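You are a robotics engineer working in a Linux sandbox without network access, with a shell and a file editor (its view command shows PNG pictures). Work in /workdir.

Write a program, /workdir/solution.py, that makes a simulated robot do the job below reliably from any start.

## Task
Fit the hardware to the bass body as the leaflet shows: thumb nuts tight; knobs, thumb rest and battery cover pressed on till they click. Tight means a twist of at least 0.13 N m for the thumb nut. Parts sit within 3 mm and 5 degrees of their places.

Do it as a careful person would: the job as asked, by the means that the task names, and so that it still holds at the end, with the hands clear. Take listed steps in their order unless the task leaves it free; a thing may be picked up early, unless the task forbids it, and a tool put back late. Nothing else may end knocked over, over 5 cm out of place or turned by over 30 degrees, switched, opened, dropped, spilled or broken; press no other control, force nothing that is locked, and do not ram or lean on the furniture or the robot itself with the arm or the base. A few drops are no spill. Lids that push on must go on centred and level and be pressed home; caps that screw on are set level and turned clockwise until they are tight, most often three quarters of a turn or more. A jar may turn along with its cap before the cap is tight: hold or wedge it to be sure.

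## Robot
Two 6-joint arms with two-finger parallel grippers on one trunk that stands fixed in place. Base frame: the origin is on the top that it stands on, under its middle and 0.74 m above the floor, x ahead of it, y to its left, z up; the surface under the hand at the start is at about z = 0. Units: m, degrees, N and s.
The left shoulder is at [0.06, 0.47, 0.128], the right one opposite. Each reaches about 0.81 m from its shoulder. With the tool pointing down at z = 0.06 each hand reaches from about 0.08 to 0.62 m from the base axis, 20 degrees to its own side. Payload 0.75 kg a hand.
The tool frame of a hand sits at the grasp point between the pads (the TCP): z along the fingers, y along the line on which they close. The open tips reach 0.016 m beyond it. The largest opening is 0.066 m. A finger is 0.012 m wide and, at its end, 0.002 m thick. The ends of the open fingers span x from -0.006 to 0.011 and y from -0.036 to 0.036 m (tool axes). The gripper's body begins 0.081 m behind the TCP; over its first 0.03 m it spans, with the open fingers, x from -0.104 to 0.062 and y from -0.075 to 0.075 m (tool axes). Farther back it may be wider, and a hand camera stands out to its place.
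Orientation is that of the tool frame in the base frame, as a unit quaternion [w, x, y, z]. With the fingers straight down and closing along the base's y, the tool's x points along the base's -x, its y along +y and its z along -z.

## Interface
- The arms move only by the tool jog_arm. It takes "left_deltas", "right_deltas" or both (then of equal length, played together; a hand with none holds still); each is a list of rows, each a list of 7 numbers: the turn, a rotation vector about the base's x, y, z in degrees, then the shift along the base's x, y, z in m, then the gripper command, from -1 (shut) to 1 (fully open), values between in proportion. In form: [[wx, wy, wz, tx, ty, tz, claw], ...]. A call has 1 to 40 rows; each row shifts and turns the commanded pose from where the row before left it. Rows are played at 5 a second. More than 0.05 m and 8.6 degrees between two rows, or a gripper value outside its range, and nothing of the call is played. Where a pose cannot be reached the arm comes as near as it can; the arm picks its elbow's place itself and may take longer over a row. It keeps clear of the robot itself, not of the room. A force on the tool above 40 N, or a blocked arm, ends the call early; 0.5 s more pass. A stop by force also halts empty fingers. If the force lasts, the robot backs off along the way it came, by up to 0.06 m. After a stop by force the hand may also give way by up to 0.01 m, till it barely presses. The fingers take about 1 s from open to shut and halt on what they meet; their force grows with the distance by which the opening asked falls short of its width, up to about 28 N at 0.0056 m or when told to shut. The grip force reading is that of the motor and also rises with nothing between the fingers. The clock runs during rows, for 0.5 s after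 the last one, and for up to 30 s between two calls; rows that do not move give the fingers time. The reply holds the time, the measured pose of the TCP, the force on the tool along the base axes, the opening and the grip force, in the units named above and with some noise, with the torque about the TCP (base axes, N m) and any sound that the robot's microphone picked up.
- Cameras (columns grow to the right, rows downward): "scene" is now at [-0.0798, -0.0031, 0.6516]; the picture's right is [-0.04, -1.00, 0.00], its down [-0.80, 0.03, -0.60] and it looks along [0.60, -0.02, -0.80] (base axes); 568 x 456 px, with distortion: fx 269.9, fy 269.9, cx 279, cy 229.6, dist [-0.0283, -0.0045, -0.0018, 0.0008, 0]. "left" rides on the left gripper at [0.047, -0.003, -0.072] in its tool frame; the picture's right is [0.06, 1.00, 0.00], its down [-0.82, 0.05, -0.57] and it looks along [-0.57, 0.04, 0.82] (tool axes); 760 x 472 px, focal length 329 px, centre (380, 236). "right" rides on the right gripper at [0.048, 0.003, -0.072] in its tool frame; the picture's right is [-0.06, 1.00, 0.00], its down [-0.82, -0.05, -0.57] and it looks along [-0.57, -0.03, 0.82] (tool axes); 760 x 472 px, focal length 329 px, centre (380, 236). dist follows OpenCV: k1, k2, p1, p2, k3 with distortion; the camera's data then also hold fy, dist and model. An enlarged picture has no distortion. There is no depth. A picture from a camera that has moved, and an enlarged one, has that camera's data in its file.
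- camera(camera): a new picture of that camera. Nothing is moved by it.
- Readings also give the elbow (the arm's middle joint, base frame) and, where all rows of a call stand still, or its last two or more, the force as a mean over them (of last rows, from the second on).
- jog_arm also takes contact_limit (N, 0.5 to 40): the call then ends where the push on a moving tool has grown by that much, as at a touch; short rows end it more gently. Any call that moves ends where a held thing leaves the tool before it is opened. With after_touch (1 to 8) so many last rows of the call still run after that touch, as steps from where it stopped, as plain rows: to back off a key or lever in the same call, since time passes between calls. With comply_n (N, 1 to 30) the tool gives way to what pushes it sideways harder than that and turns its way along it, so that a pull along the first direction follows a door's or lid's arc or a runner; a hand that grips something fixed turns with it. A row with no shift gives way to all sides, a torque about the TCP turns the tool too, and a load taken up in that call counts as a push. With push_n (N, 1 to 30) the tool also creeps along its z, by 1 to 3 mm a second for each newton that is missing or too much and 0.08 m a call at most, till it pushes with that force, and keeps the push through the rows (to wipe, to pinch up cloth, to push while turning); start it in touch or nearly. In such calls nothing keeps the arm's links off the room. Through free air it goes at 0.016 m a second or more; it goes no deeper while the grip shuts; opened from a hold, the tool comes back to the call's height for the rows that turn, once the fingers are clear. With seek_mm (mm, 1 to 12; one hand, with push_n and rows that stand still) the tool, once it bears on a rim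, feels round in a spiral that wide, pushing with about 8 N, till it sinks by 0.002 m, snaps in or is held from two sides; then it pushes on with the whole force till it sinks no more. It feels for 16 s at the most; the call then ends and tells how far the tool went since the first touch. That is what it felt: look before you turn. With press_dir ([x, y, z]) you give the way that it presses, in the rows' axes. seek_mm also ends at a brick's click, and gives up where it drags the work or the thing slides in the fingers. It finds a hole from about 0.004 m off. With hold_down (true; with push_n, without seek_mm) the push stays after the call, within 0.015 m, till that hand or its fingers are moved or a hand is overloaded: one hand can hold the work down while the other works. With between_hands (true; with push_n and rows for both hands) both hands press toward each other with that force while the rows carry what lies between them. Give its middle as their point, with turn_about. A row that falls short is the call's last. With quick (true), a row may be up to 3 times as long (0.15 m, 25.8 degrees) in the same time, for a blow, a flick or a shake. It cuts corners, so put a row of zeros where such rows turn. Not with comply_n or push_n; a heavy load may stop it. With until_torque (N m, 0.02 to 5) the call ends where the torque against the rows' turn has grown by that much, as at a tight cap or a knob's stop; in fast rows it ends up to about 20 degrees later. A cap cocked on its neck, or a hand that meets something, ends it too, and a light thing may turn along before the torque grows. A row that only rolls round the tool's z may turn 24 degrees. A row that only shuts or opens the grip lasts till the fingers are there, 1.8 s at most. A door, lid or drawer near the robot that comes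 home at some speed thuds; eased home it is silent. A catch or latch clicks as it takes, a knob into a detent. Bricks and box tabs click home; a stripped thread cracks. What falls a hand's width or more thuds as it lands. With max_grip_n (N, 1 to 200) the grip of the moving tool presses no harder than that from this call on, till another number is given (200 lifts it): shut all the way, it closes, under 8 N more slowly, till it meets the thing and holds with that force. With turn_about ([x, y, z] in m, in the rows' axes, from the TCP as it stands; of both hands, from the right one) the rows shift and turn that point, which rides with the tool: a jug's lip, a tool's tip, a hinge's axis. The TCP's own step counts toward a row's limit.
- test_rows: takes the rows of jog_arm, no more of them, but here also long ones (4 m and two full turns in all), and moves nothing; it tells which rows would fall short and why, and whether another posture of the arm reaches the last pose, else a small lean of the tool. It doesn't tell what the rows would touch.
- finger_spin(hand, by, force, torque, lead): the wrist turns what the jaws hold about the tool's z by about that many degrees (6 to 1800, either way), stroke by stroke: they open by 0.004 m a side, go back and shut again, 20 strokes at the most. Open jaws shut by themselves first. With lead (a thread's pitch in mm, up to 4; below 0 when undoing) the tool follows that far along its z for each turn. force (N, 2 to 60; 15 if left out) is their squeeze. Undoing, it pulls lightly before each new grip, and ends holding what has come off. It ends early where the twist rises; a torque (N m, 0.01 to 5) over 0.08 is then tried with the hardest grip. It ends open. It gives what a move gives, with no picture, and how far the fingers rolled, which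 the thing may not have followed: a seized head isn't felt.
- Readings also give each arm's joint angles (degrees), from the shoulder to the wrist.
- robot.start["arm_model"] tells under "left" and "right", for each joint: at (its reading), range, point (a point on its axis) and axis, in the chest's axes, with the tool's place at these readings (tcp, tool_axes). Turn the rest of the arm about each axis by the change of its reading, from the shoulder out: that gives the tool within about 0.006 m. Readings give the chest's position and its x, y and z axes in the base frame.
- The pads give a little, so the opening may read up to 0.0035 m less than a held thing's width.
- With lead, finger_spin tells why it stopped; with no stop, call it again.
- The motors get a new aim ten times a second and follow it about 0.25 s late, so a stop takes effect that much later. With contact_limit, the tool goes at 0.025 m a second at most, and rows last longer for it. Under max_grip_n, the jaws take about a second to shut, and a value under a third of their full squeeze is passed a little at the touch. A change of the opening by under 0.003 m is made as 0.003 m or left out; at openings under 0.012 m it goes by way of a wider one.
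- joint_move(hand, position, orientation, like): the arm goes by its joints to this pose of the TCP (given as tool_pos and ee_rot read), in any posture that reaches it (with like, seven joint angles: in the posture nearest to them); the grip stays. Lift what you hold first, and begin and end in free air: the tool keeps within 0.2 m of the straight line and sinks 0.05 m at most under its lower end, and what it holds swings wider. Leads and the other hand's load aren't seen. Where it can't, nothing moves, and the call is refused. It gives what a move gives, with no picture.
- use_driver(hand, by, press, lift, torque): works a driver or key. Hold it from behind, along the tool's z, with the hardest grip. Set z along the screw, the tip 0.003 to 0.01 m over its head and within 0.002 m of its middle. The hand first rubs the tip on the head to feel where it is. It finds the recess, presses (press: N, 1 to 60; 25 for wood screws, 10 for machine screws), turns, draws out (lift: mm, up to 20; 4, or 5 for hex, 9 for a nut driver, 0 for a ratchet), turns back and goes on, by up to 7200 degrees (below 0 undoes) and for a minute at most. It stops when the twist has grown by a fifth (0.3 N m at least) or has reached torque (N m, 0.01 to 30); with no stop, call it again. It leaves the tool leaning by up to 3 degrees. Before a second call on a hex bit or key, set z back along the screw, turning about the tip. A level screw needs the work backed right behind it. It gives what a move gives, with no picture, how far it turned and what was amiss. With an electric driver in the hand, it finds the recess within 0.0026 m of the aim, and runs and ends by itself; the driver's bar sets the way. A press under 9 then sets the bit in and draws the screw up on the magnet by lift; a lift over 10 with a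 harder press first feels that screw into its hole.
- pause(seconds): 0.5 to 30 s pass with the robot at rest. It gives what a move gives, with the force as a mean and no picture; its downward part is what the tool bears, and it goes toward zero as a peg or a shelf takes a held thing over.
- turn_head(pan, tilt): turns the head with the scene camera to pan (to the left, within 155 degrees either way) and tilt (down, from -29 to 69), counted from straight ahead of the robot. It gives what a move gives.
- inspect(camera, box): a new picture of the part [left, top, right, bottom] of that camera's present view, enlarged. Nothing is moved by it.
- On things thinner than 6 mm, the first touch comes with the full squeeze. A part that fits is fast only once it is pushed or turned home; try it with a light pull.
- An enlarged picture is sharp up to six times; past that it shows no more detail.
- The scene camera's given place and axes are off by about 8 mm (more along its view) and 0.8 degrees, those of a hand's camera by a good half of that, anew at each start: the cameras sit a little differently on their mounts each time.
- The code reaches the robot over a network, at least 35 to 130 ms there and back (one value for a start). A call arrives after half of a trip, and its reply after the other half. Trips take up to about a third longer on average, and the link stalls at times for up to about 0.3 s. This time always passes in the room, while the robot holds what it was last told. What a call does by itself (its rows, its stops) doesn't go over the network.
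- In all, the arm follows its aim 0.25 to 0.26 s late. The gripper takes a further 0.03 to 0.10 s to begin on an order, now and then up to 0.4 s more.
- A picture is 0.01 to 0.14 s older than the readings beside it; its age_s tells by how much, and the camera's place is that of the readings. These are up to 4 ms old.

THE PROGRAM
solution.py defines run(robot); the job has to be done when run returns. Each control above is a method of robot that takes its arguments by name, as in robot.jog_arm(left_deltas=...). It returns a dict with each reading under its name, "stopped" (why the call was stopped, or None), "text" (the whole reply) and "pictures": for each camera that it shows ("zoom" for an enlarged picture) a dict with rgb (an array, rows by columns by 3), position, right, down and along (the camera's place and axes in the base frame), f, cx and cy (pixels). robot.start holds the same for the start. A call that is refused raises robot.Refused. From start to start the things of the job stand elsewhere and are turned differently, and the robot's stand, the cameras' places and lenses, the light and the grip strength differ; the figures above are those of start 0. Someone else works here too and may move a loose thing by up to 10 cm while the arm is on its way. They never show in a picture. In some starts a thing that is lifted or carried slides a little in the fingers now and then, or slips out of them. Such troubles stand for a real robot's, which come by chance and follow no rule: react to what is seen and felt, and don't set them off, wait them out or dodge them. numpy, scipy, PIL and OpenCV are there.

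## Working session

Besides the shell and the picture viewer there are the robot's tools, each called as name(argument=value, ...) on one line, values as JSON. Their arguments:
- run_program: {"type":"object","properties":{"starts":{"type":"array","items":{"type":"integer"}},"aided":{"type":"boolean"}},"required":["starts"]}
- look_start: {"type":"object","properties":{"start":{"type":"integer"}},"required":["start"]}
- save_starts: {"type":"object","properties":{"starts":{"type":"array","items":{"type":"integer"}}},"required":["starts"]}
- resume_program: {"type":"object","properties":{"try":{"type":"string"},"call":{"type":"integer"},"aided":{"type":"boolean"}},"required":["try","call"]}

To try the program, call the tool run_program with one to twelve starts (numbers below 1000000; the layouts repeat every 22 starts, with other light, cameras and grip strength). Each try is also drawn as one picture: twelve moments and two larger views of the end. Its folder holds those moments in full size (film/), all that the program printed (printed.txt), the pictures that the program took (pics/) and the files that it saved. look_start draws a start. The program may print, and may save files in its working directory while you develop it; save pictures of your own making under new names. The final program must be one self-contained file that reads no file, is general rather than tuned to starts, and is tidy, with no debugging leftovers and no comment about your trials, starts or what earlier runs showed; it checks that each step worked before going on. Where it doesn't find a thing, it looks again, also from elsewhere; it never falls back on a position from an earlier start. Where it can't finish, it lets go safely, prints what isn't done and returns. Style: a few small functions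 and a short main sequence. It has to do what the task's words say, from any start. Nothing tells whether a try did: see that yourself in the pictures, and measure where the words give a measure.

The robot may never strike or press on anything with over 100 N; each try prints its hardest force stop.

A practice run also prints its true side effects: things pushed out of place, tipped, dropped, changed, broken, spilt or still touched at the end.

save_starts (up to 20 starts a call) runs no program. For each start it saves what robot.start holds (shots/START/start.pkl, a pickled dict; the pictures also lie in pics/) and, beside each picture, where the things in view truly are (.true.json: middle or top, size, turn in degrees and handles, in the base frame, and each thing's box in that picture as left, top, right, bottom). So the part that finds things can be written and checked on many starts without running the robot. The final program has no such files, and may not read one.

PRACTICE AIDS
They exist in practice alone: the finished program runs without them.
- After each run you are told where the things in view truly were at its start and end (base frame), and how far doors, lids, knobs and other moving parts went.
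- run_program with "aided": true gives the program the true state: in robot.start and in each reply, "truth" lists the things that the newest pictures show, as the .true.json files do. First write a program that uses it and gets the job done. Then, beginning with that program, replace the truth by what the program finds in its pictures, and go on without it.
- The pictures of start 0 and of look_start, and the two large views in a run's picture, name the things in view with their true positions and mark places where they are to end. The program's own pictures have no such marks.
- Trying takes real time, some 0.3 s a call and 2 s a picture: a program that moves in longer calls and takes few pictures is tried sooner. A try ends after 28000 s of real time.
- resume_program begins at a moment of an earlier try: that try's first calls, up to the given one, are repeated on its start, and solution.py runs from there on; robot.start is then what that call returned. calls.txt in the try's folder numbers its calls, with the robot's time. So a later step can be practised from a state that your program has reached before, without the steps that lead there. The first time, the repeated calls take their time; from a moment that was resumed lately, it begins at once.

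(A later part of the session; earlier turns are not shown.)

```bash
cd /workdir; cat src/h_plan.py
```

```text
# ---------------------------------------------------------------- planning

def lattice(*ranges, pitch):
    """Points that fill a box, its faces included."""
    return np.array(list(product(*[np.linspace(low, high, int(np.ceil((high - low) / pitch)) + 1)
                                   for low, high in ranges])))


HAND_POINTS = np.vstack([lattice((-30, 30), (-76, 76), (-125, -80), pitch=30),
                         lattice((-104, -45), (-23, 23), (-150, -80), pitch=30),
                         lattice((38, 62), (-12, 12), (-90, -60), pitch=30),
                         lattice((-30, 30), (-30, 30), (-230, -150), pitch=60)])
LINK_POINTS = np.array([(35, 0, 0), (-35, 0, 0), (0, 35, 0), (0, -35, 0), (0, 0, -35)])


def finger_points(opening):
    return np.vstack([wedge[:4] + share * (wedge[[6, 4, 7, 5]] - wedge[:4])
                      for wedge in fingers(opening) for share in (0, 0.1, 0.2, 0.35, 0.6)] + knuckles(opening))


def foot_points(kind, margin=0.0):
    """Points that fill the part's plan at the height of its foot."""
    low, high = kind.points.min(0) - margin, kind.points.max(0) + margin
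    return lattice((low[0], high[0]), (low[1], high[1]), (0, 0), pitch=5)


class Relief:
    """The height of all that the arms must keep clear of, seen from above."""
    CORNER, CELL, SHAPE = np.array([-400.0, -900.0]), 1.5, (1200, 900)

    def __init__(self, table, leaflet, body, parts):
        self.height = np.full(self.SHAPE, 1000, np.float32)
        right, left, far = table
        self.lay(loop(far + 385, 885 - right, 0, 0, (far - 415) / 2, (915 + right) / 2), 0)
        self.lay(loop(2000, 400, 0, 0, 0, left + 195), 2)
        self.lay(carry(body, np.c_[BODY_RIM, np.zeros(len(BODY_RIM))]), BODY_TOP)
        for patch in BODY_SLOPES:
            self.lay(carry(body, patch), BODY_TOP - 1, lower=True)
        for rim, depth in POCKETS:
            self.lay(carry(body, rim), BODY_TOP - depth, lower=True)
        for stud in STUDS:
            self.add(carry(body, stud), 1)
        for solid in ROBOT_FEET + [block(150, 80, 20, 0, 900, x=-35)]:
            self.add(solid, 5)
        for x in range(0, 200, 8):
            self.add(carry(leaflet, block(8, 424, 0, 0, min((x + 8) * 262 / 151, 262), x=x + 4)), 8)
        for part in parts:
            for solid in part.kind.shape.solids:
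                self.add(carry(part.pose, solid), 3 if part.place is None else 0.3)

    def lay(self, points, height, lower=False):
        mask = np.zeros(self.SHAPE, np.uint8)
        paint(mask, points, self.CORNER, self.CELL, 1)
        self.height[(mask > 0) & ((self.height > height) | (not lower))] = height

    def add(self, solid, margin):
        plan = solid[:, None, :2] + margin * circle(2, 0)[:, :2]
        hull = cv2.convexHull(plan.reshape(-1, 2).astype(np.float32))[:, 0]
        low = np.clip(np.floor((hull.min(0) - self.CORNER) / self.CELL).astype(int), 0, None)
        high = np.ceil((hull.max(0) - self.CORNER) / self.CELL).astype(int) + 1
        window = self.height[low[1]:high[1], low[0]:high[0]]
        mask = np.zeros(window.shape, np.uint8)
        if mask.size:
            paint(mask, hull, self.CORNER + low * self.CELL, self.CELL, 1)
            np.maximum(window, mask * np.float32(solid[:, 2].max()), out=window)

    def under(self, points):
        cells = np.rint((points[..., :2] - self.CORNER) / self.CELL).astype(int)
        return self.height[np.clip(cells[..., 1], 0, self.SHAPE[0] - 1), np.clip(cells[..., 0], 0, self.SHAPE[1] - 1)]

    def above(self, poses, points):
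        """For each pose, the least height of its points over the relief."""
        points = points @ np.swapaxes(poses[..., :3, :3], -1, -2) + poses[..., None, :3, 3]
        return (points[..., 2] - self.under(points)).min(-1)

    def clearance(self, arm, joints, load):
        """The least height over the relief of the arm's links, its hand, and the points of a load."""
        tool, (bend, elbow, wrist) = forward(arm.shoulder, joints)
        links = np.stack([bend, elbow, wrist, (2 * elbow + wrist) / 3, (elbow + 2 * wrist) / 3], -2)
        links = links[..., None, :] + LINK_POINTS
        return np.minimum.reduce([(links[..., 2] - self.under(links)).min((-1, -2)), self.above(tool, HAND_POINTS) - 6,
                                  self.above(tool, load)])


@dataclass
class Grasp:
    tool: np.ndarray  # in the part's frame
    width: float
    lean: float

    @property
    def approach_opening(self):
        return min(self.width + 16, FULL_OPENING)


def tool_at(tips, yaw, lean, centre=TIPS):
    """The pose of a tool that points down, leans about its closing axis and has its tips at a point."""
    return upright(*tips, yaw) @ twist(np.r_[0, lean, 0, 0, 0, 0]) @ FINGERS_DOWN @ pose_of(None, -centre)


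def grasps_of(kind):
    centre = TIPS * [kind.fixing != "screw", 1, 1]
    middle = (kind.points.max(0) + kind.points.min(0)) / 2
    sides = [(0, kind.size[1])] if not kind.ways else [(0, kind.size[1]), (np.pi / 2, kind.size[0])]
    return [Grasp(tool_at((*middle[:2], kind.tips), yaw + flip, lean, centre), width, abs(lean))
            for yaw, width in sides if width < 60 for flip in ((0, np.pi) if kind.ways == 1 else (0,))
            for lean in np.array([0, 4, -4, 8, -8, 16, -16, 24, -24, 32, -32, 40, -40]) * DEG]


def backed_off(tool, distance):
    return tool @ upright(z=-distance)


def strain(arm, tools, rise):
    """How awkward it is to work at these tool poses and so many mm above them; infinite if out of reach."""
    joints = arm.solve(np.stack([tools, upright(z=rise) @ tools]))
    cost = np.maximum(42 - joints[1, ..., 2] / DEG, 0) / 15 + np.maximum(np.abs(joints[0, ..., 5]) / DEG - 90, 0) / 150
    return np.where(arm.room_to_move(joints).min(0) > 0, cost, np.inf), joints[0]


def rate_grasps(relief, arm, kind, poses, grasps, fitting=False):
    """The cost of each grasp on a part that stands at each pose, and the symmetric pose that gives it."""
    poses = np.array(poses)[:, None] @ kind.turns
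    tools = poses[:, None] @ np.array([grasp.tool for grasp in grasps])[:, None]
    costs, joints = strain(arm, tools, kind.travel + 5 if fitting else 12)
    for index, grasp in enumerate(grasps):
        possible = np.isfinite(costs[:, index])
        opening = grasp.width + 5 if fitting else grasp.approach_opening
        needed = 0.7 - kind.sink if fitting else 0.7
        load = np.vstack([finger_points(opening), finger_points(grasp.width + 2)])
        clear = relief.clearance(arm, joints[:, index][possible], load) > needed
        lean_cost = grasp.lean / DEG / (25 if not fitting else 2 if kind.fixing == "screw" else 7)
        costs[:, index][possible] += np.where(clear, lean_cost + max(grasp.width - 42, 0) / 25, np.inf)
    best = costs.argmin(2)
    return costs.min(2), poses[np.arange(len(poses))[:, None], best]


def relay_spots(relief, kind, centre, radius):
    """Poses around a point at which the part can stand free on the table or on the body."""
    spots = lattice((centre[0] - radius, centre[0] + radius), (centre[1] - radius, centre[1] + radius), pitch=14)
    yaws = np.arange(0, 2 / kind.ways, 1 / 12) * np.pi + centre[2] if kind.ways else [0.0]
    poses = np.array([upright(x, y, 0, yaw) for yaw in yaws for x, y in spots])
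    level = relief.under(poses[:, :3, 3])
    poses[:, 2, 3] = level
    poses = poses[(level == 0) | (level == BODY_TOP)]
    poses = poses[relief.above(poses, foot_points(kind, 7)) >= 0]
    feet = foot_points(kind, 4 if kind.size.max() < 60 else 0) @ np.swapaxes(poses[:, :3, :3], 1, 2)
    borne = (relief.under(feet + poses[:, None, :3, 3]) == poses[:, 2, 3, None]).mean(1)
    return poses[borne >= (1 if kind.size.max() < 60 else 0.8)]


@dataclass
class Leg:
    """One carrying of a part by one arm, either to its place or to a spot from which it is taken again."""
    cost: float
    arm: Arm
    grasp: Grasp
    start: np.ndarray
    goal: np.ndarray
    final: bool
    tag: tuple  # the hand and the grasp's number


def plan_leg(relief, arms, part, goal, spots, shunned):
    """The first leg of the easiest way to bring the part to its goal, or None."""
    kind, grasps = part.kind, grasps_of(part.kind)
    taking = {arm: rate_grasps(relief, arm, kind, [part.pose], grasps) for arm in arms}
    fitting = {arm: rate_grasps(relief, arm, kind, [goal], grasps, True) for arm in arms}
    for arm in arms:
        taking[arm][0][0] += [2.0 * shunned.count((arm.hand, index)) for index in range(len(grasps))]
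    legs = [Leg(taking[arm][0][0, i] + fitting[arm][0][0, i], arm, grasp, taking[arm][1][0, i], fitting[arm][1][0, i], True,
                (arm.hand, i))
            for arm in arms for i, grasp in enumerate(grasps)]
    best = min(legs, key=lambda leg: leg.cost)
    if best.cost > RELAY_COST + min(t[0].min() for t in taking.values()) + min(f[0].min() for f in fitting.values()):
        spots = spots()
        for giver, taker in product(arms, arms) if len(spots) else ():
            first = [i for i in np.argsort(taking[giver][0][0])[:5] if np.isfinite(taking[giver][0][0, i])]
            second = [i for i in np.argsort(fitting[taker][0][0])[:5] if np.isfinite(fitting[taker][0][0, i])]
            if not first or not second:
                continue
            lay, laid = rate_grasps(relief, giver, kind, spots, [grasps[i] for i in first])
            lay += taking[giver][0][0, first]
            again = rate_grasps(relief, taker, kind, spots, [grasps[i] for i in second])[0] + fitting[taker][0][0, second]
            total = RELAY_COST + lay.min(1) + again.min(1) + np.linalg.norm(spots[:, :2, 3] - goal[:2, 3], axis=1) / 2000
            spot = total.argmin()
            i = lay[spot].argmin()
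            if total[spot] < best.cost:
                best = Leg(total[spot], giver, grasps[first[i]], taking[giver][1][0, first[i]], laid[spot, i], False,
                           (giver.hand, first[i]))
    return best if np.isfinite(best.cost) else None


RELAY_COST = 1.5


def overhead(arm, tool, rise, pull):
    """Joint angles for a pose above the given one, drawn toward the shoulder by pull mm or as far as needed."""
    inward = np.r_[arm.shoulder[:2] - tool[:2, 3], 0]
    pulls = np.arange(min(pull, max(norm(inward) - 300, 0)), 300, 10)
    joints = arm.solve(np.array([moved(tool, np.r_[0, 0, 0, rise * UP + way * inward / norm(inward)]) for way in pulls]))
    return joints[np.argmax(joints[:, 2] > 28 * DEG)]


def joint_path(arm, stations):
    """Joint angles, one per row, that lead through the stations."""
    path = []
    for before, after in zip(stations, stations[1:]):
        way = norm(gap(forward(arm.shoulder, after)[0], forward(arm.shoulder, before)[0])[3:])
        rows = int(max(way / 28, np.abs(after - before).max() / (7 * DEG))) + 1
        path += [before + share * (after - before) for share in np.linspace(0, 1, rows + 1)[1:]]


def plan_route(relief, arm, goal, load):
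    """The lowest path to a tool pose on which arm and load keep well clear of everything."""
    ends = [arm.tool, goal]
    first, last = arm.joints, arm.solve(goal)
    lowest = [carry(end, load)[:, 2].min() for end in ends]
    routes = [[first, last]] + [
        [first] + [overhead(arm, end, max(height - low, 0), pull) for end, low in zip(ends, lowest)] + [last]
        for height, pull in ((45, 0), (62, 0), (88, 0), (110, 50), (150, 120), (200, 200))]
    rated = []
    for route in routes:
        path = joint_path(arm, route)
        knots = np.vstack([first, path])
        dense = np.vstack([knots[:-1] + share * np.diff(knots, axis=0) for share in (0.25, 0.5, 0.75, 1)])
        tools = forward(arm.shoulder, dense)[0]
        from_ends = np.min([np.linalg.norm(tools[:, :3, 3] - end[:3, 3], axis=1) for end in ends], 0)
        spare = (relief.clearance(arm, dense, load) - np.minimum(0.5 * from_ends - 3, 16)).min()
        rated.append((min(spare, 0), path))
    spare, path = max(rated, key=lambda entry: entry[0])
    if spare < -12:
        raise Trouble("no clear way for the arm")
    return path
```

```bash
cd /workdir; cat src/i_bench.py src/j_handle.py
```

```text
# ---------------------------------------------------------------- the bench

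HEAD_TILT = 58
SEARCH_ORDER = ["pickup", "control plate", "bridge plate", "preamp", "battery", "battery cover", "thumb rest", "knob",
                "thumb nut", "saddle"]


def note(*words):
    pass


def snap(*words, **more):
    pass


def checkpoint(*words):
    pass


class Bench:
    """What is known of the table: the room, the body and every part."""

    def __init__(self, robot):
        self.robot = robot
        self.arms = [Arm(robot, hand) for hand in SHOULDERS]
        self.parts, self.working = [], None
        self.table = self.leaflet = self.body = self.grain = self.scene_pose = None

    def relief(self, without=None):
        return Relief(self.table, self.leaflet, self.body, [part for part in self.parts if part is not without])

    def travel(self, arm, goal):
        """Moves a hand and its load through free air; the other hand gets out of the way first."""
        if self.working not in (None, arm):
            self.park()
        self.working = arm
        load = finger_points(arm.claw if arm.held is None else arm.opening)
        if arm.held is not None:
            load = np.vstack([load, carry(arm.grip, foot_points(arm.held.kind, 1))])
        stopped = arm.follow(plan_route(self.relief(arm.held), arm, goal, load))
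        if stopped:
            raise Trouble(f"the arm was stopped on its way: {stopped}")

    def park(self):
        if self.working is not None:
            self.travel(self.working, parking_pose(self.working))
        self.working = None

    def scene(self, box, zoom):
        """The scene camera's view of a box of its picture, joined from enlarged tiles."""
        shape = self.robot.start["pictures"]["scene"]["rgb"].shape
        size = np.array(shape[1::-1]) / zoom
        counts = np.maximum(np.ceil((np.subtract(box[2:], box[:2]) - 0.1 * size) / (0.9 * size)), 1).astype(int)
        middles = [(box[i] + box[i + 2]) / 2 + (np.arange(counts[i]) - (counts[i] - 1) / 2) * 0.9 * size[i]
                   for i in (0, 1)]
        tiles = [enlarge(self.robot, "scene", (x, y), shape, zoom) for y in middles[1] for x in middles[0]]
        return join_tiles(tiles, picture_pose(tiles[0]) if self.scene_pose is None else self.scene_pose)

    def scene_of(self, points, zoom):
        plain = View(self.robot.start["pictures"]["scene"], self.scene_pose)
        pixels = plain.project(points)
        return self.scene(np.r_[pixels.min(0), pixels.max(0)], zoom)

    def hide_fixtures(self, view):
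        """Leaves only the bare table unhidden."""
        right, left, far = self.table
        view.hidden |= ~silhouette(view, loop(far + 20, left - right - 16, 0, 0, far / 2 - 18, (left + right) / 2))
        view.hide([LEAFLET], self.leaflet, 3)
        view.hide(ROBOT_FEET, np.eye(4), 5)
        walls = [np.array([(*corner, z) for corner in side for z in (0, -BODY_TOP)])
                 for side in zip(BODY_RIM, np.roll(BODY_RIM, 1, 0))]
        view.hide(walls, self.body, 3)
        top = view.project(carry(self.body, np.insert(BODY_RIM, 2, 0, axis=1)))
        cv2.fillPoly(view.hidden, [top.astype(np.int32)], 1)

    def move_body(self, pose):
        """Notes the body's new pose; what lies on it has gone along."""
        body = upright(*pose[:2, 3], BODY_TOP, yaw_of(pose))
        for part in self.parts:
            if part.place is not None:
                part.pose = body @ part.place
        self.body = body

    def sight_body(self, arm):
        """The body's pose as this arm has it just here, and the view that shows it."""
        picture, body = arm.look().picture, self.body
        for searched in (False, True):
            view = arm.view(picture)
            for part in self.parts:
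                pose = part.pose if part.place is None else body @ part.place
                view.hide(part.kind.shape.solids, arm.tool @ arm.grip if part is arm.held else pose, 2)
            view.hide(STUDS, body, 2)
            assumed = view.pose
            patches = self.grain.place_camera(view, body, spread((0.25, 0.25, 1.5), 3))
            note("  body", patches, gap(assumed @ inverse(view.pose) @ body, self.body))
            if patches >= 15:
                body = assumed @ inverse(view.pose) @ body
                self.move_body(body)
                return body, arm.view(picture)
            view.pose = assumed
            if not searched:
                body = self.grain.search(view, body)
        raise Trouble("the body is not where it was")


def parking_pose(arm):
    return upright(300, arm.shoulder[1], 280) @ FINGERS_DOWN


def survey(bench):
    """Finds the body, the leaflet and the table's edges; returns the view of the whole table."""
    for arm in bench.arms:
        goal = parking_pose(arm)
        arm.call("joint_move", hand=arm.hand, position=(goal[:3, 3] / 1000).tolist(), orientation=[0, 0, 1, 0])
    bench.robot.turn_head(pan=0, tilt=HEAD_TILT)
    view = bench.scene((20, 80, 548, 355), 3)
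    body = find_body(view)
    bench.scene_pose, bench.body = levelled(view.pose, body.pose)
    close = bench.scene_of(carry(bench.body, np.insert(BODY_RIM * 0.9, 2, 0, axis=1)), 5)
    body = refine(close, BODY, bench.body, spread(1, 10), 1.5)
    if body.support < 0.6:
        raise Trouble("the body was not found")
    bench.grain = Grain(close, body.pose)
    bench.scene_pose, bench.body = levelled(close.pose, body.pose)
    view.pose = bench.scene_pose
    bench.leaflet = find_leaflet(view).pose
    view.hide([LEAFLET], bench.leaflet, 3)
    bench.table = find_table(view)
    return view


def list_parts(bench, view):
    """Adds the parts that the view shows on the table and that are still missing from the bench's list."""
    bench.hide_fixtures(view)
    for part in bench.parts:
        view.hide(part.kind.shape.solids, part.pose, 3)
    maps = colour_maps(view)
    for kind in sorted(KINDS, key=lambda kind: SEARCH_ORDER.index(kind.name)):
        missing = len(kind.places) - sum(part.kind is kind for part in bench.parts)
        for score, pose in find_kind(view, kind, missing, maps) if missing else ():
            bench.parts.append(Part(kind, upright(*pose[:2, 3], 0, yaw_of(pose))))
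            taken = silhouette(view, carry(pose, kind.points), 2)
            view.hidden[taken] = 1
            for colour in maps.values():
                colour[taken] = 0
            note("found", kind.name, score, pose[:2, 3])


# ---------------------------------------------------------------- calibration

def fit_fingers(arm, view):
    """Where the finger wedges are seen, in the tool frame that the camera's given place implies."""
    view.pose, shape = arm.mount, Shape(fingers(arm.opening))
    view.hidden[:] = 1
    view.hidden[:400, 120:-120] = 0
    starts = [pose for z in range(-15, 16, 3) for pose in search(view, shape, [upright(z=z)], 13, 1, 2)]
    return max((refine(view, shape, np.eye(4), spread(0.45, 5), 1.5, start=pose) for pose in starts),
               key=lambda fit: fit.strength)


def viewpoints(bench, arm, count):
    """Tool poses in varied postures from which the hand's camera looks at the body from well above it."""
    bearing = np.arctan2(*(bench.body[:2, 3] - arm.shoulder[:2])[::-1])
    tools = []
    for x, y, roll, out, side, distance in product((-20, 50, 120), (-50, 0, 50), (-75, -35, 0, 35, 75), (-12, 0, 22),
                                                   (-18, 0, 18), (200, 250)):
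        tool = (upright(yaw=bearing) @ twist(np.r_[side * DEG, -out * DEG, 0, 0, 0, 0]) @ upright(yaw=roll * DEG)
                @ FINGERS_DOWN)
        tool[:3, 3] = carry(bench.body, (x, y, 0)) - carry(tool @ arm.eye, (0, -0.2 * distance, distance))
        tools.append(tool)
    tools = np.array(tools)
    joints = arm.solve(tools)
    usable = ((arm.room_to_move(joints) > 6 * DEG) & ((tools @ arm.eye)[:, 2, 2] < -0.62) & (tools[:, 2, 3] > 125)
              & (bench.relief().clearance(arm, joints, finger_points(FULL_OPENING)) > 50))
    tools, joints = tools[usable], joints[usable] * [2, 1.5, 1.5, 1, 1, 0.7]
    chosen = [np.linalg.norm(joints - joints.mean(0), axis=1).argmin()]
    while len(chosen) < count:
        chosen.append(np.linalg.norm(joints[:, None] - joints[chosen], axis=2).min(1).argmax())
    return tools[chosen[:1] + sorted(chosen[1:], key=lambda index: joints[index, 5])]


def adjust(bench, sightings, body, eyes):
    """Fits each arm's joint offsets, shoulder and camera, and the body's place, to the sightings of the body."""
    doubts = np.r_[np.full(6, 2.5 * DEG), 0.7, 0.7, 2, spread(0.4, (0.4, 0.4, 0.8))]

    def misses(values):
        bench.body = moved(body, np.r_[0, 0, values[:3] * [1 * DEG, 12, 12], 0])
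        for arm, own in zip(bench.arms, values[3:].reshape(2, -1) * doubts):
            arm.offsets, arm.shoulder = own[:6], arm.nominal_shoulder + own[6:9]
            arm.eye = twist(own[9:]) @ eyes.get(arm, arm.mount)
        return np.concatenate([values] + [
            gap(bench.body @ camera, forward(arm.shoulder, read + arm.offsets)[0] @ arm.eye) / spread(0.12, 0.6)
            for arm, read, camera in sightings])

    return misses(optimize.least_squares(misses, np.zeros(3 + 2 * len(doubts)), loss="soft_l1", f_scale=2).x)


def calibrate(bench):
    """Learns where each hand and its camera truly are for given readings."""
    body, sightings, eyes = bench.body, [], {}
    for arm in bench.arms:
        best = Fit(np.eye(4))
        for tool in viewpoints(bench, arm, 8):
            bench.travel(arm, tool)
            view = arm.look()
            if best.support < 0.85:
                seen = fit_fingers(arm, View(view.picture, arm.mount))
                best = max(best, seen, key=lambda fit: fit.strength)
                eyes[arm] = arm.eye = inverse(best.pose) @ arm.mount
                view = arm.view(view.picture)
            view.hide(STUDS, bench.body, 5)
            patches = bench.grain.place_camera(view, bench.body, spread(5, 25), True)
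            if patches >= 30:
                sightings.append((arm, arm.read, inverse(bench.body) @ view.pose))
                residual = adjust(bench, sightings, body, eyes)
            note("cal", arm.hand, patches, best.support, np.std(residual[33:]))
        if sum(sighting[0] is arm for sighting in sightings) < 4:
            raise Trouble(f"the {arm.hand} hand's camera did not see the body")
    bench.park()
    shift = bench.body @ inverse(body)
    bench.scene_pose, bench.leaflet = shift @ bench.scene_pose, shift @ bench.leaflet


# ---------------------------------------------------------------- handling parts

def level(pose):
    return upright(*pose[:3, 3], yaw_of(pose))


def within_reach(arm, tool):
    return forward(arm.shoulder, overhead(arm, tool, 0, 0))[0]


def zoom_for(arm, kind, pose):
    """An enlargement at which the part fills about half of the hand camera's picture."""
    view = View(arm.robot.start["pictures"][arm.hand], arm.tool @ arm.eye)
    pixels = view.project(carry(pose, kind.points))
    zoom = (0.55 * np.array(view.rgb.shape[1::-1]) / np.ptp(pixels, axis=0)).min()
    return 1.0 if zoom < 1.3 else min(zoom, 3.5)


def sight_part(arm, kind, pose, radius):
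    """Fits a part that stands near the pose to a new picture from the hand's camera."""
    view = arm.look(carry(pose, (0, 0, kind.height / 2)), min(zoom_for(arm, kind, pose), 2.0))
    yaws = np.arange(-9, 9.1, 150 / kind.size.max()) * DEG if kind.ways else [0]
    starts = search(view, kind.shape, [raised(pose, z) @ upright(yaw=yaw) for yaw in yaws for z in (0, -5, 5)], radius, 1.0, 6)
    fit = max((refine(view, kind.shape, start, spread((0.6, 0.6, 3), 4), 2) for start in starts),
              key=lambda fit: fit.support + fit.strength)
    snap("part", view, [(kind.shape, fit.pose)])
    note("  sight", kind.name, fit.support, fit.strength, fit.seen, gap(fit.pose, pose))
    return fit


def above(shape, height):
    """What a shape shows of itself when it is sunk up to a height."""
    solids = [np.c_[solid[:, :2], np.maximum(solid[:, 2], min(height, solid[:, 2].max() - 0.5))] for solid in shape.solids]
    return Shape(solids, shape.marks)


def sight_held(arm, view=None, sunk=0.0):
    """Measures how the held part lies in the fingers, where it may have slid."""
    kind, pose, axes = arm.held.kind, arm.tool @ arm.grip, arm.tool[:3, :3]
    shape, zoom = above(kind.shape, sunk), zoom_for(arm, kind, pose)
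    if zoom > 1 or view is None:
        view = arm.look(carry(pose, (0, 0, kind.height / 2)), zoom)
    fit = refine(view, shape, pose, spread((1, 1, 1), (1.5, 0.5, 1)), 1.5, axes)
    pivot = pose_of(None, TIPS)
    slides = [arm.tool @ pivot @ twist(np.r_[0, tilt * DEG, 0, x, 0, z]) @ inverse(pivot) @ arm.grip
              for tilt in (0, -6, 6) for x in (0, -3, 3) for z in (0, -3, 3, 6)]
    slid = max((refine(view, shape, pose, spread((1.5, 6, 1.5), (4, 0.5, 4)), 1.5, axes, start) for start in slides),
               key=lambda fit: fit.support)
    note("  held", fit.support, slid.support, fit.seen, gap(inverse(arm.tool) @ fit.pose, arm.grip), gap(inverse(arm.tool) @ slid.pose, arm.grip))
    fit = slid if slid.support > fit.support + 0.05 else fit
    snap("held", view, [(shape, fit.pose)])
    arm.grip = inverse(arm.tool) @ fit.pose
    return fit


def take(bench, part, leg):
    """Looks at the part from close by, grips it and lifts it a little."""
    arm, grasp, kind = leg.arm, leg.grasp, part.kind
    over_top = (kind.height - kind.tips) / np.cos(grasp.lean)
    arm.claw = FULL_OPENING
    bench.travel(arm, within_reach(arm, backed_off(leg.start @ grasp.tool, over_top + 25)))
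    fit = sight_part(arm, kind, leg.start, 16)
    if fit.support < 0.4:
        raise Trouble(f"the {kind.name} is not where it was")
    part.pose = level(fit.pose) if kind.ways else upright(*fit.pose[:3, 3], yaw_of(leg.start))
    tool = part.pose @ grasp.tool
    arm.claw = grasp.approach_opening
    note("  settle", arm.settle(backed_off(tool, min(over_top, 12) + 4), 1.0))
    for _ in range(3):
        arm.glide(tool, 4, contact_limit=12)
        note("  down", gap(tool, arm.tool))
        if gap(tool, arm.tool)[5] > -1:
            break
    arm.set_opening(0)
    note("  grip", arm.opening, grasp.width, arm.reply[arm.hand + "_gripper_force"], gap(tool, arm.tool))
    if not -5 < arm.opening - grasp.width < 2:
        raise Trouble(f"the fingers missed the {kind.name}")
    arm.held, arm.grip = part, inverse(arm.tool) @ part.pose
    arm.grip[1, 3] = (inverse(grasp.tool))[1, 3]


def let_go(arm, opening, rise=25):
    arm.set_opening(opening)
    arm.held = None
    arm.glide(within_reach(arm, backed_off(arm.tool, rise)))


def set_down(bench, part, leg):
    arm = leg.arm
    bench.travel(arm, within_reach(arm, raised(leg.goal, 20) @ inverse(arm.grip)))
    sight_held(arm)
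    arm.settle(raised(leg.goal, 5) @ inverse(arm.grip), 1.5)
    arm.play(np.zeros((6, 6)), push_n=3, press_dir=[0, 0, -1])
    note("  laid", gap(arm.tool @ arm.grip, leg.goal))
    part.pose = upright(*(arm.tool @ arm.grip)[:2, 3], leg.goal[2, 3], yaw_of(arm.tool @ arm.grip))
    let_go(arm, leg.grasp.width + 10)
```

```bash
cd /workdir; cat dev/harness.py dev/build.py dev/dv.py dev/snaps.sh; cat runs/015_start26/solution.py; ls runs
```

```text
import sys; sys.path.insert(0,'/workdir/dev')
from dv import *
import dv,traceback,copy
class Proxy:
    def __init__(s,robot): s.r=robot; s.start=robot.start; s.Refused=robot.Refused; s.n=0; s.t=0; s.log=[]; s.truth=robot.start.get('truth'); s.keep=True
    def __getattr__(s,n):
        if n.startswith('__'): raise AttributeError(n)
        f=getattr(s.r,n)
        def g(**k):
            s.n+=1; r=f(**k); s.t=r.get('time',s.t); s.last=r
            if r.get('truth'): s.truth=r['truth']
            q=dict(r); q['pictures']={c:{a:b for a,b in p.items() if a!='rgb'} for c,p in r.get('pictures',{}).items()}; s.log.append((n,k,q))
            extra={a:b for a,b in r.items() if a not in ('text','pictures','truth','time','stopped','chest position','chest axes','head pan, tilt') and not a.startswith(('left_','right_')) and 'joints allow' not in a}
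            if n not in('inspect','camera') and (r.get('stopped') or extra): note('   >',n,r.get('stopped'),extra)
            return r
        return g
    def __getstate__(s): return dict(start=s.start,n=s.n,t=s.t)
    def __setstate__(s,d): s.__dict__.update(d)
RB=None; LOG=None
def fmt(w):
    if isinstance(w,(float,np.floating)): return '%.2f'%w
    if isinstance(w,np.ndarray) and w.shape==(6,): return sh(w)
    if isinstance(w,np.ndarray) and w.shape==(4,4): return '(%.1f %.1f %.1f %.1f°)'%(*w[:3,3],yaw_of(w)/DEG)
    return str(w)
def note(*w): LOG.write(f'{RB.n} {RB.t:.0f}s '+' '.join(fmt(x) for x in w)+'\n'); LOG.flush()
def keep(name,view,*extra):
    pic={a:b for a,b in view.picture.items() if a!='rgb'}
    pickle.dump((cv2.imencode('.png',view.rgb)[1],pic,view.pose,cv2.imencode('.png',view.hidden)[1],extra),open(f'view_{RB.n:04d}_{name}.pkl','wb'))
def snap(name,view,items,**k):
    keep(name,view,[n for n,s in SHAPES.items() if s is items[0][0]],[i[1] for i in items])
    try: cv2.imwrite(f'snap_{RB.n:04d}_{name}.jpg',label(overlay(view,items,**k),f'{RB.n} {name}')[:,:,::-1],[1,93])
    except Exception as e: note('snapfail',e)
def checkpoint(bench,name):
    pickle.dump(bench,open(f'ck_{name}.pkl','wb')); note('CK',name)
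def restore(path):
    b=pickle.load(open(path,'rb')); now=RB.start; RB.start=b.robot.start; RB.n=b.robot.n; b.robot=RB
    K={k.name:k for k in KINDS}
    for a in b.arms: a.robot=RB
    for p in b.parts: p.kind=K[p.kind.name]
    return b
def main(robot,fn):
    global RB,LOG
    RB=Proxy(robot); LOG=open('log.txt','w'); S.note=note; S.snap=snap; S.checkpoint=checkpoint; t=time.time()
    try: fn(RB)
    except Exception: note(traceback.format_exc()); print(traceback.format_exc()[-700:])
    finally: pickle.dump(RB.log,open('log.pkl','wb')); print('calls',RB.n,'robot s',RB.t,'real',round(time.time()-t),'cpu',round(time.process_time()))
import glob,sys,os
def text(): return ''.join(open(f).read() for f in sorted(glob.glob('/workdir/src/*.py')))
def load(ns=None):
    import types
    m=types.ModuleType('sol'); sys.modules['sol']=m
    for f in sorted(glob.glob('/workdir/src/*.py')): exec(compile(open(f).read(),f,'exec'),m.__dict__)
    return m
import sys; sys.path.insert(0,'/workdir/dev')
import build; S=build.load()
globals().update({k:v for k,v in S.__dict__.items() if not k.startswith('__')})
import pickle,glob,json,time,os
import data as D
from sheet import sheet
np.set_printoptions(precision=2,suppress=True,linewidth=160)
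def mm(C): C=C.copy(); C[:3,3]*=1000; return C
def campose(p): return mm(D.cam_pose(p))
def toolpose(r,h): return mm(D.read_pose(r,h))
def sh(d): return f"{np.round(np.degrees(d[:3]),2)} {np.round(d[3:],2)}"
def overlay(view,items,size=300,gamma=0.6,half=None,centre=None,spacing=5):
    """crop around first item with outline dots"""
    shape,pose=items[0][:2]
    u=view.project(carry(pose,np.vstack(shape.solids+shape.marks)))
    u=np.clip(u,-10,np.array(view.rgb.shape[1::-1])+10)
    c=(u.max(0)+u.min(0))/2 if centre is None else centre; half=half or (u.max(0)-u.min(0)).max()*0.6+4; k=size/(2*half)
    M=np.array([[k,0,size/2-k*c[0]],[0,k,size/2-k*c[1]]])
    im=cv2.warpAffine(view.rgb,M,(size,size),flags=cv2.INTER_CUBIC); im=(255*(im/255.)**gamma).astype(np.uint8)
    for j,it in enumerate(items):
        P,n,o=outline(view,it[0],it[1],max(spacing/k,1)); u=view.project(carry(it[1],P)); ok=view.shows(u)
        for p in (u@M[:,:2].T+M[:,2])[ok]:
            x,y=np.rint(p).astype(int)
            if 0<=x<size and 0<=y<size: im[y,x]=it[2] if len(it)>2 else (0,255,0)
    return im
def label(im,t): im=np.ascontiguousarray(im); cv2.putText(im,t,(2,12),0,0.42,(0,255,255),1); return im
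def fit_params(make,theta,obs,doubt,rounds=4,reach=1.0,sig=None,verbose=True):
    """obs: list of [view,pose,extra]; make(theta dict, extra)->Shape; joint LS on params and poses"""
    names=list(theta); t=np.array([theta[k] for k in names],float); t0=t.copy(); sig=np.array([(sig or {}).get(k,3.0) for k in names])
    priors=[o[1].copy() for o in obs]
    for it in range(rounds):
        H=np.diag(1/sig**2); g=-(t-t0)/sig**2; sup=[]
        for o,pr in zip(obs,priors):
            view=o[0]; shp=make(dict(zip(names,t)),o[2]); F=refine(view,shp,pr,doubt,reach,start=o[1]); o[1]=F.pose; sup.append(F.support)
            sc=view.scale(o[1][:3,3]); P,n,_=outline(view,shp,o[1],3); Pw=carry(o[1],P); u=view.project(Pw); ok=view.shows(u); Pw,u,n=Pw[ok],u[ok],n[ok]
            w=max(2,reach*sc*(1-it/rounds)); pl,st=edge_peaks(view,u,n,int(1.5*w)+1); b=np.argmax(st*np.exp(-.5*(pl/w)**2),1); r=np.arange(len(u)); d=pl[r,b]; s=st[r,b]
            wt=0.3*s*s/(s*s+.05**2)/(1+(d/w*1.5)**2)**2
            Jp=pixel_rates(view,Pw,n,o[1][:3,3])*doubt; Jt=[]
            from scipy.spatial import cKDTree
            for k in range(len(t)):
                t2=t.copy(); t2[k]+=0.05; P2,n2,_=outline(view,make(dict(zip(names,t2)),o[2]),o[1],0.7); u2=view.project(carry(o[1],P2))
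                if k==0: P1,n1,_=outline(view,shp,o[1],0.7); u1=view.project(carry(o[1],P1)); j1=cKDTree(np.c_[u1,n1*3]).query(np.c_[u,n*3])[1]; base=((u1[j1]-u)*n1[j1]).sum(1)
                j=cKDTree(np.c_[u2,n2*3]).query(np.c_[u,n*3])[1]; Jt.append(np.clip((((u2[j]-u)*n2[j]).sum(1)-base)/0.05,-2.5*sc,2.5*sc))
            Jt=np.array(Jt).T; A=Jp.T*wt@Jp+np.eye(6); B=Jt.T*wt@Jp; kn=gap(o[1],pr)/doubt
            H+=Jt.T*wt@Jt-B@np.linalg.solve(A,B.T); g+=Jt.T@(wt*d)-B@np.linalg.solve(A,Jp.T@(wt*d)-kn)
        t=t+np.linalg.solve(H,g)
    sd=np.sqrt(np.diag(np.linalg.inv(H)))
    if verbose: print(' '.join(f'{k}={v:.2f}({s:.2f})' for k,v,s in zip(names,t,sd)),'| sup',np.round(sup,2))
    return dict(zip(names,t))
NAMES={'preamp module':'preamp','block battery':'battery','dome knob':'knob'}
def truths(tr): return [(NAMES.get(t['name'],t['name']),upright(t['centre'][0]*1000,t['centre'][1]*1000,t['foot_top_z'][0]*1000,t['yaw']*DEG)) for t in tr if t['name']!='bass body']
def load_view(f):
    png,pic,pose,hid,extra=pickle.load(open(f,'rb')); v=View(dict(pic,rgb=cv2.imdecode(png,1)),pose); v.hidden=cv2.imdecode(hid,0); return v,extra
#!/bin/bash
# usage: snaps.sh run cols pattern...
r=$1; c=$2; shift 2; f=""
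for p in "$@"; do f="$f $(ls /workdir/runs/$r/snap_*$p*.jpg 2>/dev/null)"; done
python3 - $c $(echo $f | tr ' ' '\n' | sort -u) <<'P'
import sys,cv2; sys.path.insert(0,'/workdir/dev')
from sheet import sheet
sheet([cv2.imread(f)[:,:,::-1] for f in sys.argv[2:]],cols=int(sys.argv[1]))
P
import sys; sys.path.insert(0,'/workdir/dev')
import harness as H
from harness import *
def truth(k,pose):
    for t in H.RB.truth or []:
        if NAMES.get(t['name'],t['name'])==k.name and norm(np.array(t['centre'][:2])*1000-pose[:2,3])<10: note('  TRUTH',t['centre'],t['yaw'],t['tilt'],t['foot_top_z'])
def where(b,arm,place,tag):
    B,v=b.sight_body(arm); sight_held(arm,v)
    d=gap(arm.tool@arm.grip,B@place)
    note('  ',tag,d,'open',arm.opening,'F',arm.reply[arm.hand+'_contact_force']); truth(arm.held.kind,B@place); return d,B@place
DOWN=[0,0,-1]
def insert(b,part,leg):
    arm,k=leg.arm,part.kind; place=inverse(b.body)@leg.goal
    for it in range(4):
        if it==0: b.travel(arm,within_reach(arm,raised(leg.goal,k.travel+20)@inverse(arm.grip)))
        else: arm.glide(raised(arm.tool,k.travel+8-d[5]))
        d,goal=where(b,arm,place,'hover')
        note('  settle',arm.settle(raised(goal,k.travel+2.5)@inverse(arm.grip),0.5))
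        r=arm.play(np.zeros((12,6)),push_n=6,press_dir=DOWN)
        d,goal=where(b,arm,place,'in')
        if d[5]<k.travel-2 or k.fixing!='lay': break
    if k.fixing=='click':
        for f in (15,25):
            arm.play(np.zeros((12,6)),push_n=f,press_dir=DOWN); where(b,arm,place,'click')
    if k.fixing=='screw':
        for i in range(3):
            t=time.time(); r=arm.call('finger_spin',hand=arm.hand,by=1800,force=15,torque=0.2,lead=1.0); note('  spun',gap(arm.tool@arm.grip,goal),arm.opening,time.time()-t,arm.reply[arm.hand+'_joint angles']); truth(k,goal)
            snap('spun',arm.look(),[(k.shape,goal)])
            if r['stopped']: break
        arm.claw=arm.opening
    part.pose,part.place=b.body@place,place
    let_go(arm,leg.grasp.width+8)
    B,v=b.sight_body(arm); snap('end',v,[(k.shape,B@place)]); note('  Bk',B@place); truth(k,B@place)
def exp(rb):
    b=restore('/workdir/runs/014_start26/ck_bridge_plate.pkl')
    for k in [KINDS[5]]+KINDS[7:]:
        for place in k.places[:1]:
            part=[p for p in b.parts if p.kind is k and p.place is None][0]
            for it in range(3):
                rel=b.relief(part); leg=plan_leg(rel,b.arms,part,b.body@place,lambda:relay_spots(rel,k,(280,0,yaw_of(b.body)),180),[])
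                note(k.name,leg.arm.hand,leg.grasp.width,leg.grasp.lean/DEG,leg.final,leg.goal)
                take(b,part,leg)
                leg.arm.glide(raised(leg.arm.tool,12),3)
                if leg.final: insert(b,part,leg); break
                set_down(b,part,leg)
        checkpoint(b,k.name.replace(' ','_'))
    b.park()
def run(robot): H.main(robot,exp)
002_start0
003_start0
004_start0
004_start15
004_start4
004_start7
005_start0
006_start0
006_start22
007_start22
007_start23
007_start24
007_start25
007_start26
007_start27
007_start28
007_start29
007_start30
007_start31
007_start32
007_start33
008_start2
009_start26
009_start29
010_start26
011_start26
012_start26
013_start26
014_start26
015_start26
016_start26
```

View /workdir/start0/pics/000_scene.png

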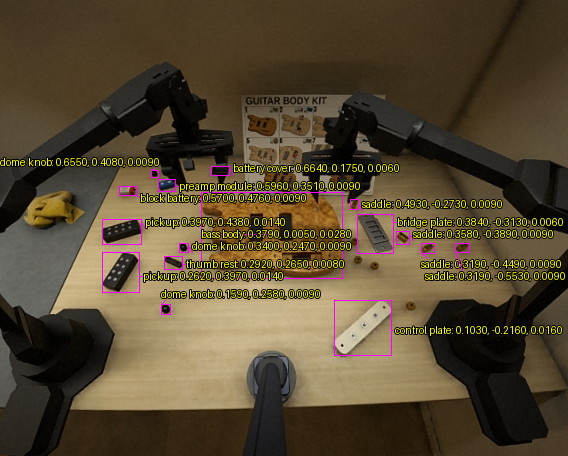

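```bash
cd /workdir; cat runs/015_start26/log.txt | cut -c1-220; ls runs/015_start26 | head -80
```

```text
172 0s thumb nut right 20.20 0.00 True (311.5 -99.5 43.5 -3.0°)
174 365s   sight thumb nut 0.81 0.34 1.00 [-0.03  0.01 -0.02] [ 0.64 -2.24  6.88]
176 370s   settle [-0.14 -0.2  -0.12] [-0.34  0.83 -0.4 ]
177 372s   down [-0.05 -0.26  0.09] [-0.48 -1.29 -0.83]
178 373s   grip 19.80 20.20 32.60 [-0.04 -0.19  0.09] [-0.47 -1.36 -0.4 ]
181 381s   body 235 [ 0.06 -0.02 -0.19] [-0.98  0.99  0.85]
182 381s   held 0.94 0.94 0.79 [0.31 0.6  0.09] [-0.23  0.5   2.34] [0.36 0.52 0.08] [-0.3   0.48  2.43]
182 381s    hover [-1.94  0.94  0.24] [-1.1  -0.02 30.76] open 18.90 F [-1.3, -4.0, -0.2]
182 381s   TRUTH [0.31, -0.101, 0.082] -111.00 2 [0.074, 0.09]
187 395s   settle [-0.04  0.03 -0.02] [-0.31 -1.58  0.05]
189 398s   body 204 [ 0.07 -0.06  0.05] [0.06 0.14 0.73]
190 398s   held 0.95 0.95 0.79 [-0.1   0.08  0.02] [-0.4  -0.    0.54] [-0.03  0.11 -0.08] [-0.39 -0.02  0.54]
190 398s    in [-0.11  0.18 -0.04] [-0.02  0.1  10.76] open 18.90 F [-1.7, -4.1, 15.0]
190 398s   TRUTH [0.311, -0.101, 0.062] -111.00 0 [0.054, 0.07]
191 459s    > finger_spin None {'fingers rolled': 451.0, 'strokes': 8}
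191 459s   spun [  0.7    0.31 -87.05] [ 0.85  0.59 10.28] 50.90 72.06 [57.7, 21.7, 0.0, 89.0, -5.0, 68.5, 147.6]
191 459s   TRUTH [0.311, -0.101, 0.061] 170.00 0 [0.053, 0.069]
193 503s    > finger_spin the grip shut on nothing {'fingers rolled': 241.0, 'strokes': 4}
193 503s   spun [ -0.16   0.34 -26.29] [ 0.14  0.85 12.43] 0.00 43.05 [57.6, 21.7, 0.0, 88.5, -4.8, 69.0, 86.6]
193 503s   TRUTH [0.311, -0.101, 0.06] -69.00 0 [0.052, 0.068]
197 506s   body 157 [ 0.07 -0.22  0.03] [0.16 0.06 0.45]
197 506s   Bk (310.6 -98.4 44.0 -3.1°)
197 506s   TRUTH [0.311, -0.101, 0.06] -61.00 0 [0.052, 0.068]
197 506s CK thumb_nut
197 506s knob left 19.40 0.00 False (307.7 -27.7 40.0 0.0°)
200 514s   sight knob 0.79 0.28 1.00 [-0.01  0.   -0.11] [-1.37 -0.15 -0.22]
202 519s   settle [-0.07  0.    0.37] [-0.02  0.05 -0.24]
203 521s   down [ 0.33  0.05 -0.42] [-0.02  0.49  0.17]
204 522s   grip 18.90 19.40 33.10 [ 0.31 -0.04 -0.43] [0.32 0.31 0.79]
207 530s   held 0.34 0.88 0.62 [-0.06  0.2   0.03] [ 0.47 -0.3  -0.78] [ 0.21 -7.29 -0.07] [ 1.27 -0.29  3.23]
211 540s   laid [-0.03  0.15  0.12] [-1.1  -0.14  4.05]
213 543s knob right 19.40 0.00 True (346.5 -100.4 47.0 -3.1°)
216 552s   sight knob 0.79 0.26 1.00 [ 0.05 -0.04  0.33] [ 2.46 -0.    1.39]
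220 563s   settle [-0.09  0.08  0.41] [-0.17  0.77 -1.09]
221 565s   down [ 0.42 -0.03  0.03] [1.31 0.21 1.42]
222 566s   grip 18.20 19.40 33.00 [ 0.26  0.06 -0.17] [1.23 0.17 3.42]
225 571s   body 39 [-0.1  -0.5  -0.84] [ 1.21  1.5  -1.18]
226 571s   held 0.85 0.85 0.63 [ 0.18 -0.08 -0.02] [-0.23  0.64  0.28] [ 0.27 -0.35 -0.07] [-0.24  0.61  0.25]
226 571s    hover [0.08 0.41 0.65] [ 3.48  0.65 36.91] open 18.20 F [4.1, 7.7, 0.3]
226 571s   TRUTH [0.35, -0.102, 0.091] -112.00 0 [0.082, 0.101]
231 584s   settle [-0.09 -0.19  0.19] [-0.63  0.1   0.18]
233 587s   body 33 [ 0.02 -0.14 -0.15] [ 0.07 -0.33 -0.11]
234 587s   held 0.85 0.86 0.61 [-0.03  0.44 -0.04] [ 0.93 -0.03 -1.81] [-0.09  0.57 -0.11] [ 0.99 -0.01 -1.91]
234 587s    in [ 0.13  0.08 -0.07] [ 0.24  0.34 16.13] open 18.20 F [1.0, 1.2, 10.4]
234 587s   TRUTH [0.348, -0.102, 0.07] -112.00 4 [0.06, 0.079]
236 591s   body 21 [ 0.02 -0.03 -0.06] [0.06 0.25 0.01]
237 591s   held 0.81 0.86 0.59 [0.17 0.48 0.03] [ 0.88  0.26 -1.97] [-0.17  7.35 -0.02] [ 1.25  0.08 -1.5 ]
237 591s    click [1.21 6.64 0.03] [ 1.44  0.54 14.98] open 18.20 F [2.5, -0.4, 16.7]
237 591s   TRUTH [0.35, -0.102, 0.068] -111.00 18 [0.056, 0.081]
239 594s   body 15 [ 0.   -0.05  0.23] [-0.39 -0.39  1.14]
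240 594s   held 0.30 0.57 0.57 [0.02 0.08 0.01] [ 1.07  0.32 -1.23] [-0.22  6.93  0.02] [-4.77 -0.19 -1.  ]
240 594s    click [ 2.43 12.7  -0.41] [9.33 0.2  2.66] open 17.90 F [0.1, -3.7, 25.4]
240 594s   TRUTH [0.354, -0.103, 0.063] -103.00 60 [0.048, 0.078]
243 598s   body 36 [-0.13 -0.37  0.43] [-0.36 -0.28 -0.35]
243 598s   Bk (346.4 -100.2 47.4 -3.5°)
243 598s CK knob
243 598s thumb rest left 14.00 0.00 True (285.0 74.9 40.0 -3.5°)
246 606s   sight thumb rest 0.85 0.39 1.00 [ 0.15 -0.21 -0.56] [-0.48 -0.87 -0.22]
247 609s   settle [ 0.09  0.2  -0.26] [ 0.75 -0.2   0.03]
248 611s   down [ 0.19 -0.18 -0.22] [0.41 0.63 0.32]
249 612s   grip 12.80 14.00 33.00 [ 0.19 -0.2  -0.24] [0.44 0.44 0.62]
252 618s   body 245 [ 0.05 -0.01  0.42] [-0.98 -0.85 -0.35]
253 618s   held 0.85 0.87 0.78 [ 0.07 -0.7  -0.94] [-0.07 -0.24  0.19] [ 0.15 -1.08 -0.99] [-0.24 -0.27  0.41]
253 618s    hover [ 0.44 -0.55  0.3 ] [ 0.03  1.26 22.29] open 12.80 F [-4.0, 4.9, -0.4]
253 618s   TRUTH [0.284, 0.073, 0.07] 177.00 1 [0.062, 0.078]
258 632s   settle [-0.14  0.11  0.12] [1.26 0.52 0.08]
260 634s   body 184 [-0.05  0.05 -0.08] [0.15 0.41 0.08]
261 634s   held 0.73 0.77 0.77 [ 0.06 -0.39 -0.1 ] [ 0.08  0.07 -0.27] [-0.29 -1.49  0.04] [-0.86  0.12  0.85]
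261 634s    in [ 0.02 -0.55  0.06] [-1.46 -0.55  7.97] open 12.80 F [1.6, -0.2, 12.9]
261 634s   TRUTH [0.282, 0.071, 0.056] 177.00 0 [0.048, 0.063]
263 638s   body 203 [0.1  0.05 0.06] [-0.09 -0.1  -0.01]
264 638s   held 0.75 0.80 0.76 [-0.05 -0.12  0.1 ] [-0.08 -0.06  0.08] [-0.38 -1.18  0.26] [-0.97  0.05  1.17]
264 638s    click [ 0.01 -1.79 -0.2 ] [-0.31 -0.66  6.71] open 12.80 F [-1.6, 1.4, 18.3]
264 638s   TRUTH [0.282, 0.071, 0.056] 177.00 0 [0.048, 0.063]
266 642s   body 172 [-0.02 -0.07 -0.04] [-0.11  0.05  0.77]
267 642s   held 0.43 0.52 0.80 [ 0.4  -0.13 -0.37] [-0.17  0.38 -0.87] [-0.56 -3.39  0.56] [-2.24 -0.12 -6.59]
267 642s    click [-0.27 -5.74 -0.55] [ 4.82 -1.22  2.29] open 13.40 F [-0.8, 4.4, 18.7]
267 642s   TRUTH [0.283, 0.071, 0.054] 177.00 2 [0.047, 0.062]
270 645s   body 221 [ 0.1  -0.03  0.06] [ 0.41 -0.17 -0.4 ]
270 645s   Bk (283.9 74.4 39.7 -3.1°)
270 645s   TRUTH [0.284, 0.072, 0.049] 175.00 0 [0.041, 0.056]
270 645s CK thumb_rest
270 645s battery cover left 36.00 8.00 True (369.2 97.8 35.5 -3.1°)
272 654s   sight battery cover 0.92 0.48 1.00 [ 0.15  0.06 -1.34] [ 0.02  0.75 -1.62]
274 659s   settle [ 0.3   0.44 -0.19] [ 0.19 -0.09 -1.2 ]
275 660s    > jog_arm stopped in row 3 (left hand): the force on the tool changed by as much as was asked; the commanded pose now lies on the row's line, as far along as the tool got {'stopped in row 3 (left hand)': "the
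275 660s   down [ 0.03  0.15 -0.13] [-0.08 -1.71 -7.12]
276 662s    > jog_arm stopped in row 3 (left hand): the force on the tool changed by as much as was asked; the commanded pose now lies on the row's line, as far along as the tool got {'stopped in row 3 (left hand)': "the
276 662s   down [-0.02 -0.31  0.26] [ 1.6  -1.88 -8.23]
277 664s   down [0.12 0.2  0.16] [-1.7  -0.89 -9.31]
278 665s   grip 34.90 36.00 32.60 [0.1  0.17 0.03] [-1.42 -1.18 -4.52]
281 674s   body 132 [-0.04  0.08 -0.07] [-0.02  0.4  -0.57]
282 674s   held 0.87 0.88 0.85 [-0.17 -0.35 -0.3 ] [ 0.43 -0.24 -0.14] [-0.51  3.05 -0.71] [-0.87 -0.06  0.65]
282 674s    hover [0.36 1.2  0.63] [-0.29  0.93 31.52] open 34.90 F [-5.9, 7.9, -1.0]
282 674s   TRUTH [0.369, 0.096, 0.073] 178.00 2 [0.066, 0.081]
285 682s   settle [-0.06  0.07 -0.19] [-0.32  0.23 -0.27]
287 685s   body 76 [ 0.26 -0.15  0.17] [-0.17 -0.66 -0.94]
288 685s   held 0.87 0.89 0.84 [-0.01  0.03 -0.13] [-0.02  0.05 -0.02] [-0.15  3.6  -0.29] [-1.32  0.13  0.78]
288 685s    in [-0.53  0.25  0.13] [ 0.6  -0.11  1.75] open 34.90 F [1.1, -0.8, 7.9]
288 685s   TRUTH [0.37, 0.095, 0.044] 177.00 0 [0.038, 0.05]
289 689s    > jog_arm None {'heard': 'snap'}
290 689s   body 70 [ 0.1  -0.06 -0.1 ] [-0.08  0.14 -0.53]
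291 689s   held 0.88 0.88 0.84 [-0.11 -0.06 -0.13] [-0.    0.08 -0.11] [-0.12 -0.08 -0.05] [ 0.01  0.05 -0.13]
291 689s    click [-0.34  0.03  0.37] [0.25 0.   0.55] open 34.90 F [-0.2, 0.7, 19.0]
291 689s   TRUTH [0.369, 0.095, 0.043] 177.00 0 [0.037, 0.049]
293 693s   body 73 [ 0.07 -0.12  0.03] [ 0.14 -0.18 -1.11]
294 693s   held 0.68 0.88 0.82 [-0.46  0.16  0.16] [ 0.37 -0.02 -3.01] [-0.54  3.9   0.11] [ 1.24  0.07 -4.71]
294 693s    click [-0.19  3.39  0.26] [ 1.35  0.   -0.08] open 34.90 F [-3.4, 3.0, 27.8]
294 693s   TRUTH [0.37, 0.095, 0.043] 177.00 0 [0.037, 0.049]
297 696s   body 64 [ 0.01  0.13 -0.1 ] [-0.16  0.29  0.03]
297 696s   Bk (369.0 97.7 35.3 -3.1°)
297 696s   TRUTH [0.37, 0.095, 0.043] 177.00 0 [0.037, 0.049]
297 696s CK battery_cover
calls.txt
ck_battery_cover.pkl
ck_knob.pkl
ck_thumb_nut.pkl
ck_thumb_rest.pkl
film
film.png
log.pkl
log.txt
pics
printed.txt
snap_0174_part.jpg
snap_0182_held.jpg
snap_0190_held.jpg
snap_0192_spun.jpg
snap_0194_spun.jpg
snap_0197_end.jpg
snap_0200_part.jpg
snap_0207_held.jpg
snap_0216_part.jpg
snap_0226_held.jpg
snap_0234_held.jpg
snap_0237_held.jpg
snap_0240_held.jpg
snap_0243_end.jpg
snap_0246_part.jpg
snap_0253_held.jpg
snap_0261_held.jpg
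snap_0264_held.jpg
snap_0267_held.jpg
snap_0270_end.jpg
snap_0272_part.jpg
snap_0282_held.jpg
snap_0288_held.jpg
snap_0291_held.jpg
snap_0294_held.jpg
snap_0297_end.jpg
solution.py
view_0174_part.pkl
view_0182_held.pkl
view_0190_held.pkl
view_0192_spun.pkl
view_0194_spun.pkl
view_0197_end.pkl
view_0200_part.pkl
view_0207_held.pkl
view_0216_part.pkl
view_0226_held.pkl
view_0234_held.pkl
view_0237_held.pkl
view_0240_held.pkl
view_0243_end.pkl
view_0246_part.pkl
view_0253_held.pkl
view_0261_held.pkl
view_0264_held.pkl
view_0267_held.pkl
view_0270_end.pkl
view_0272_part.pkl
view_0282_held.pkl
view_0288_held.pkl
view_0291_held.pkl
view_0294_held.pkl
view_0297_end.pkl
```

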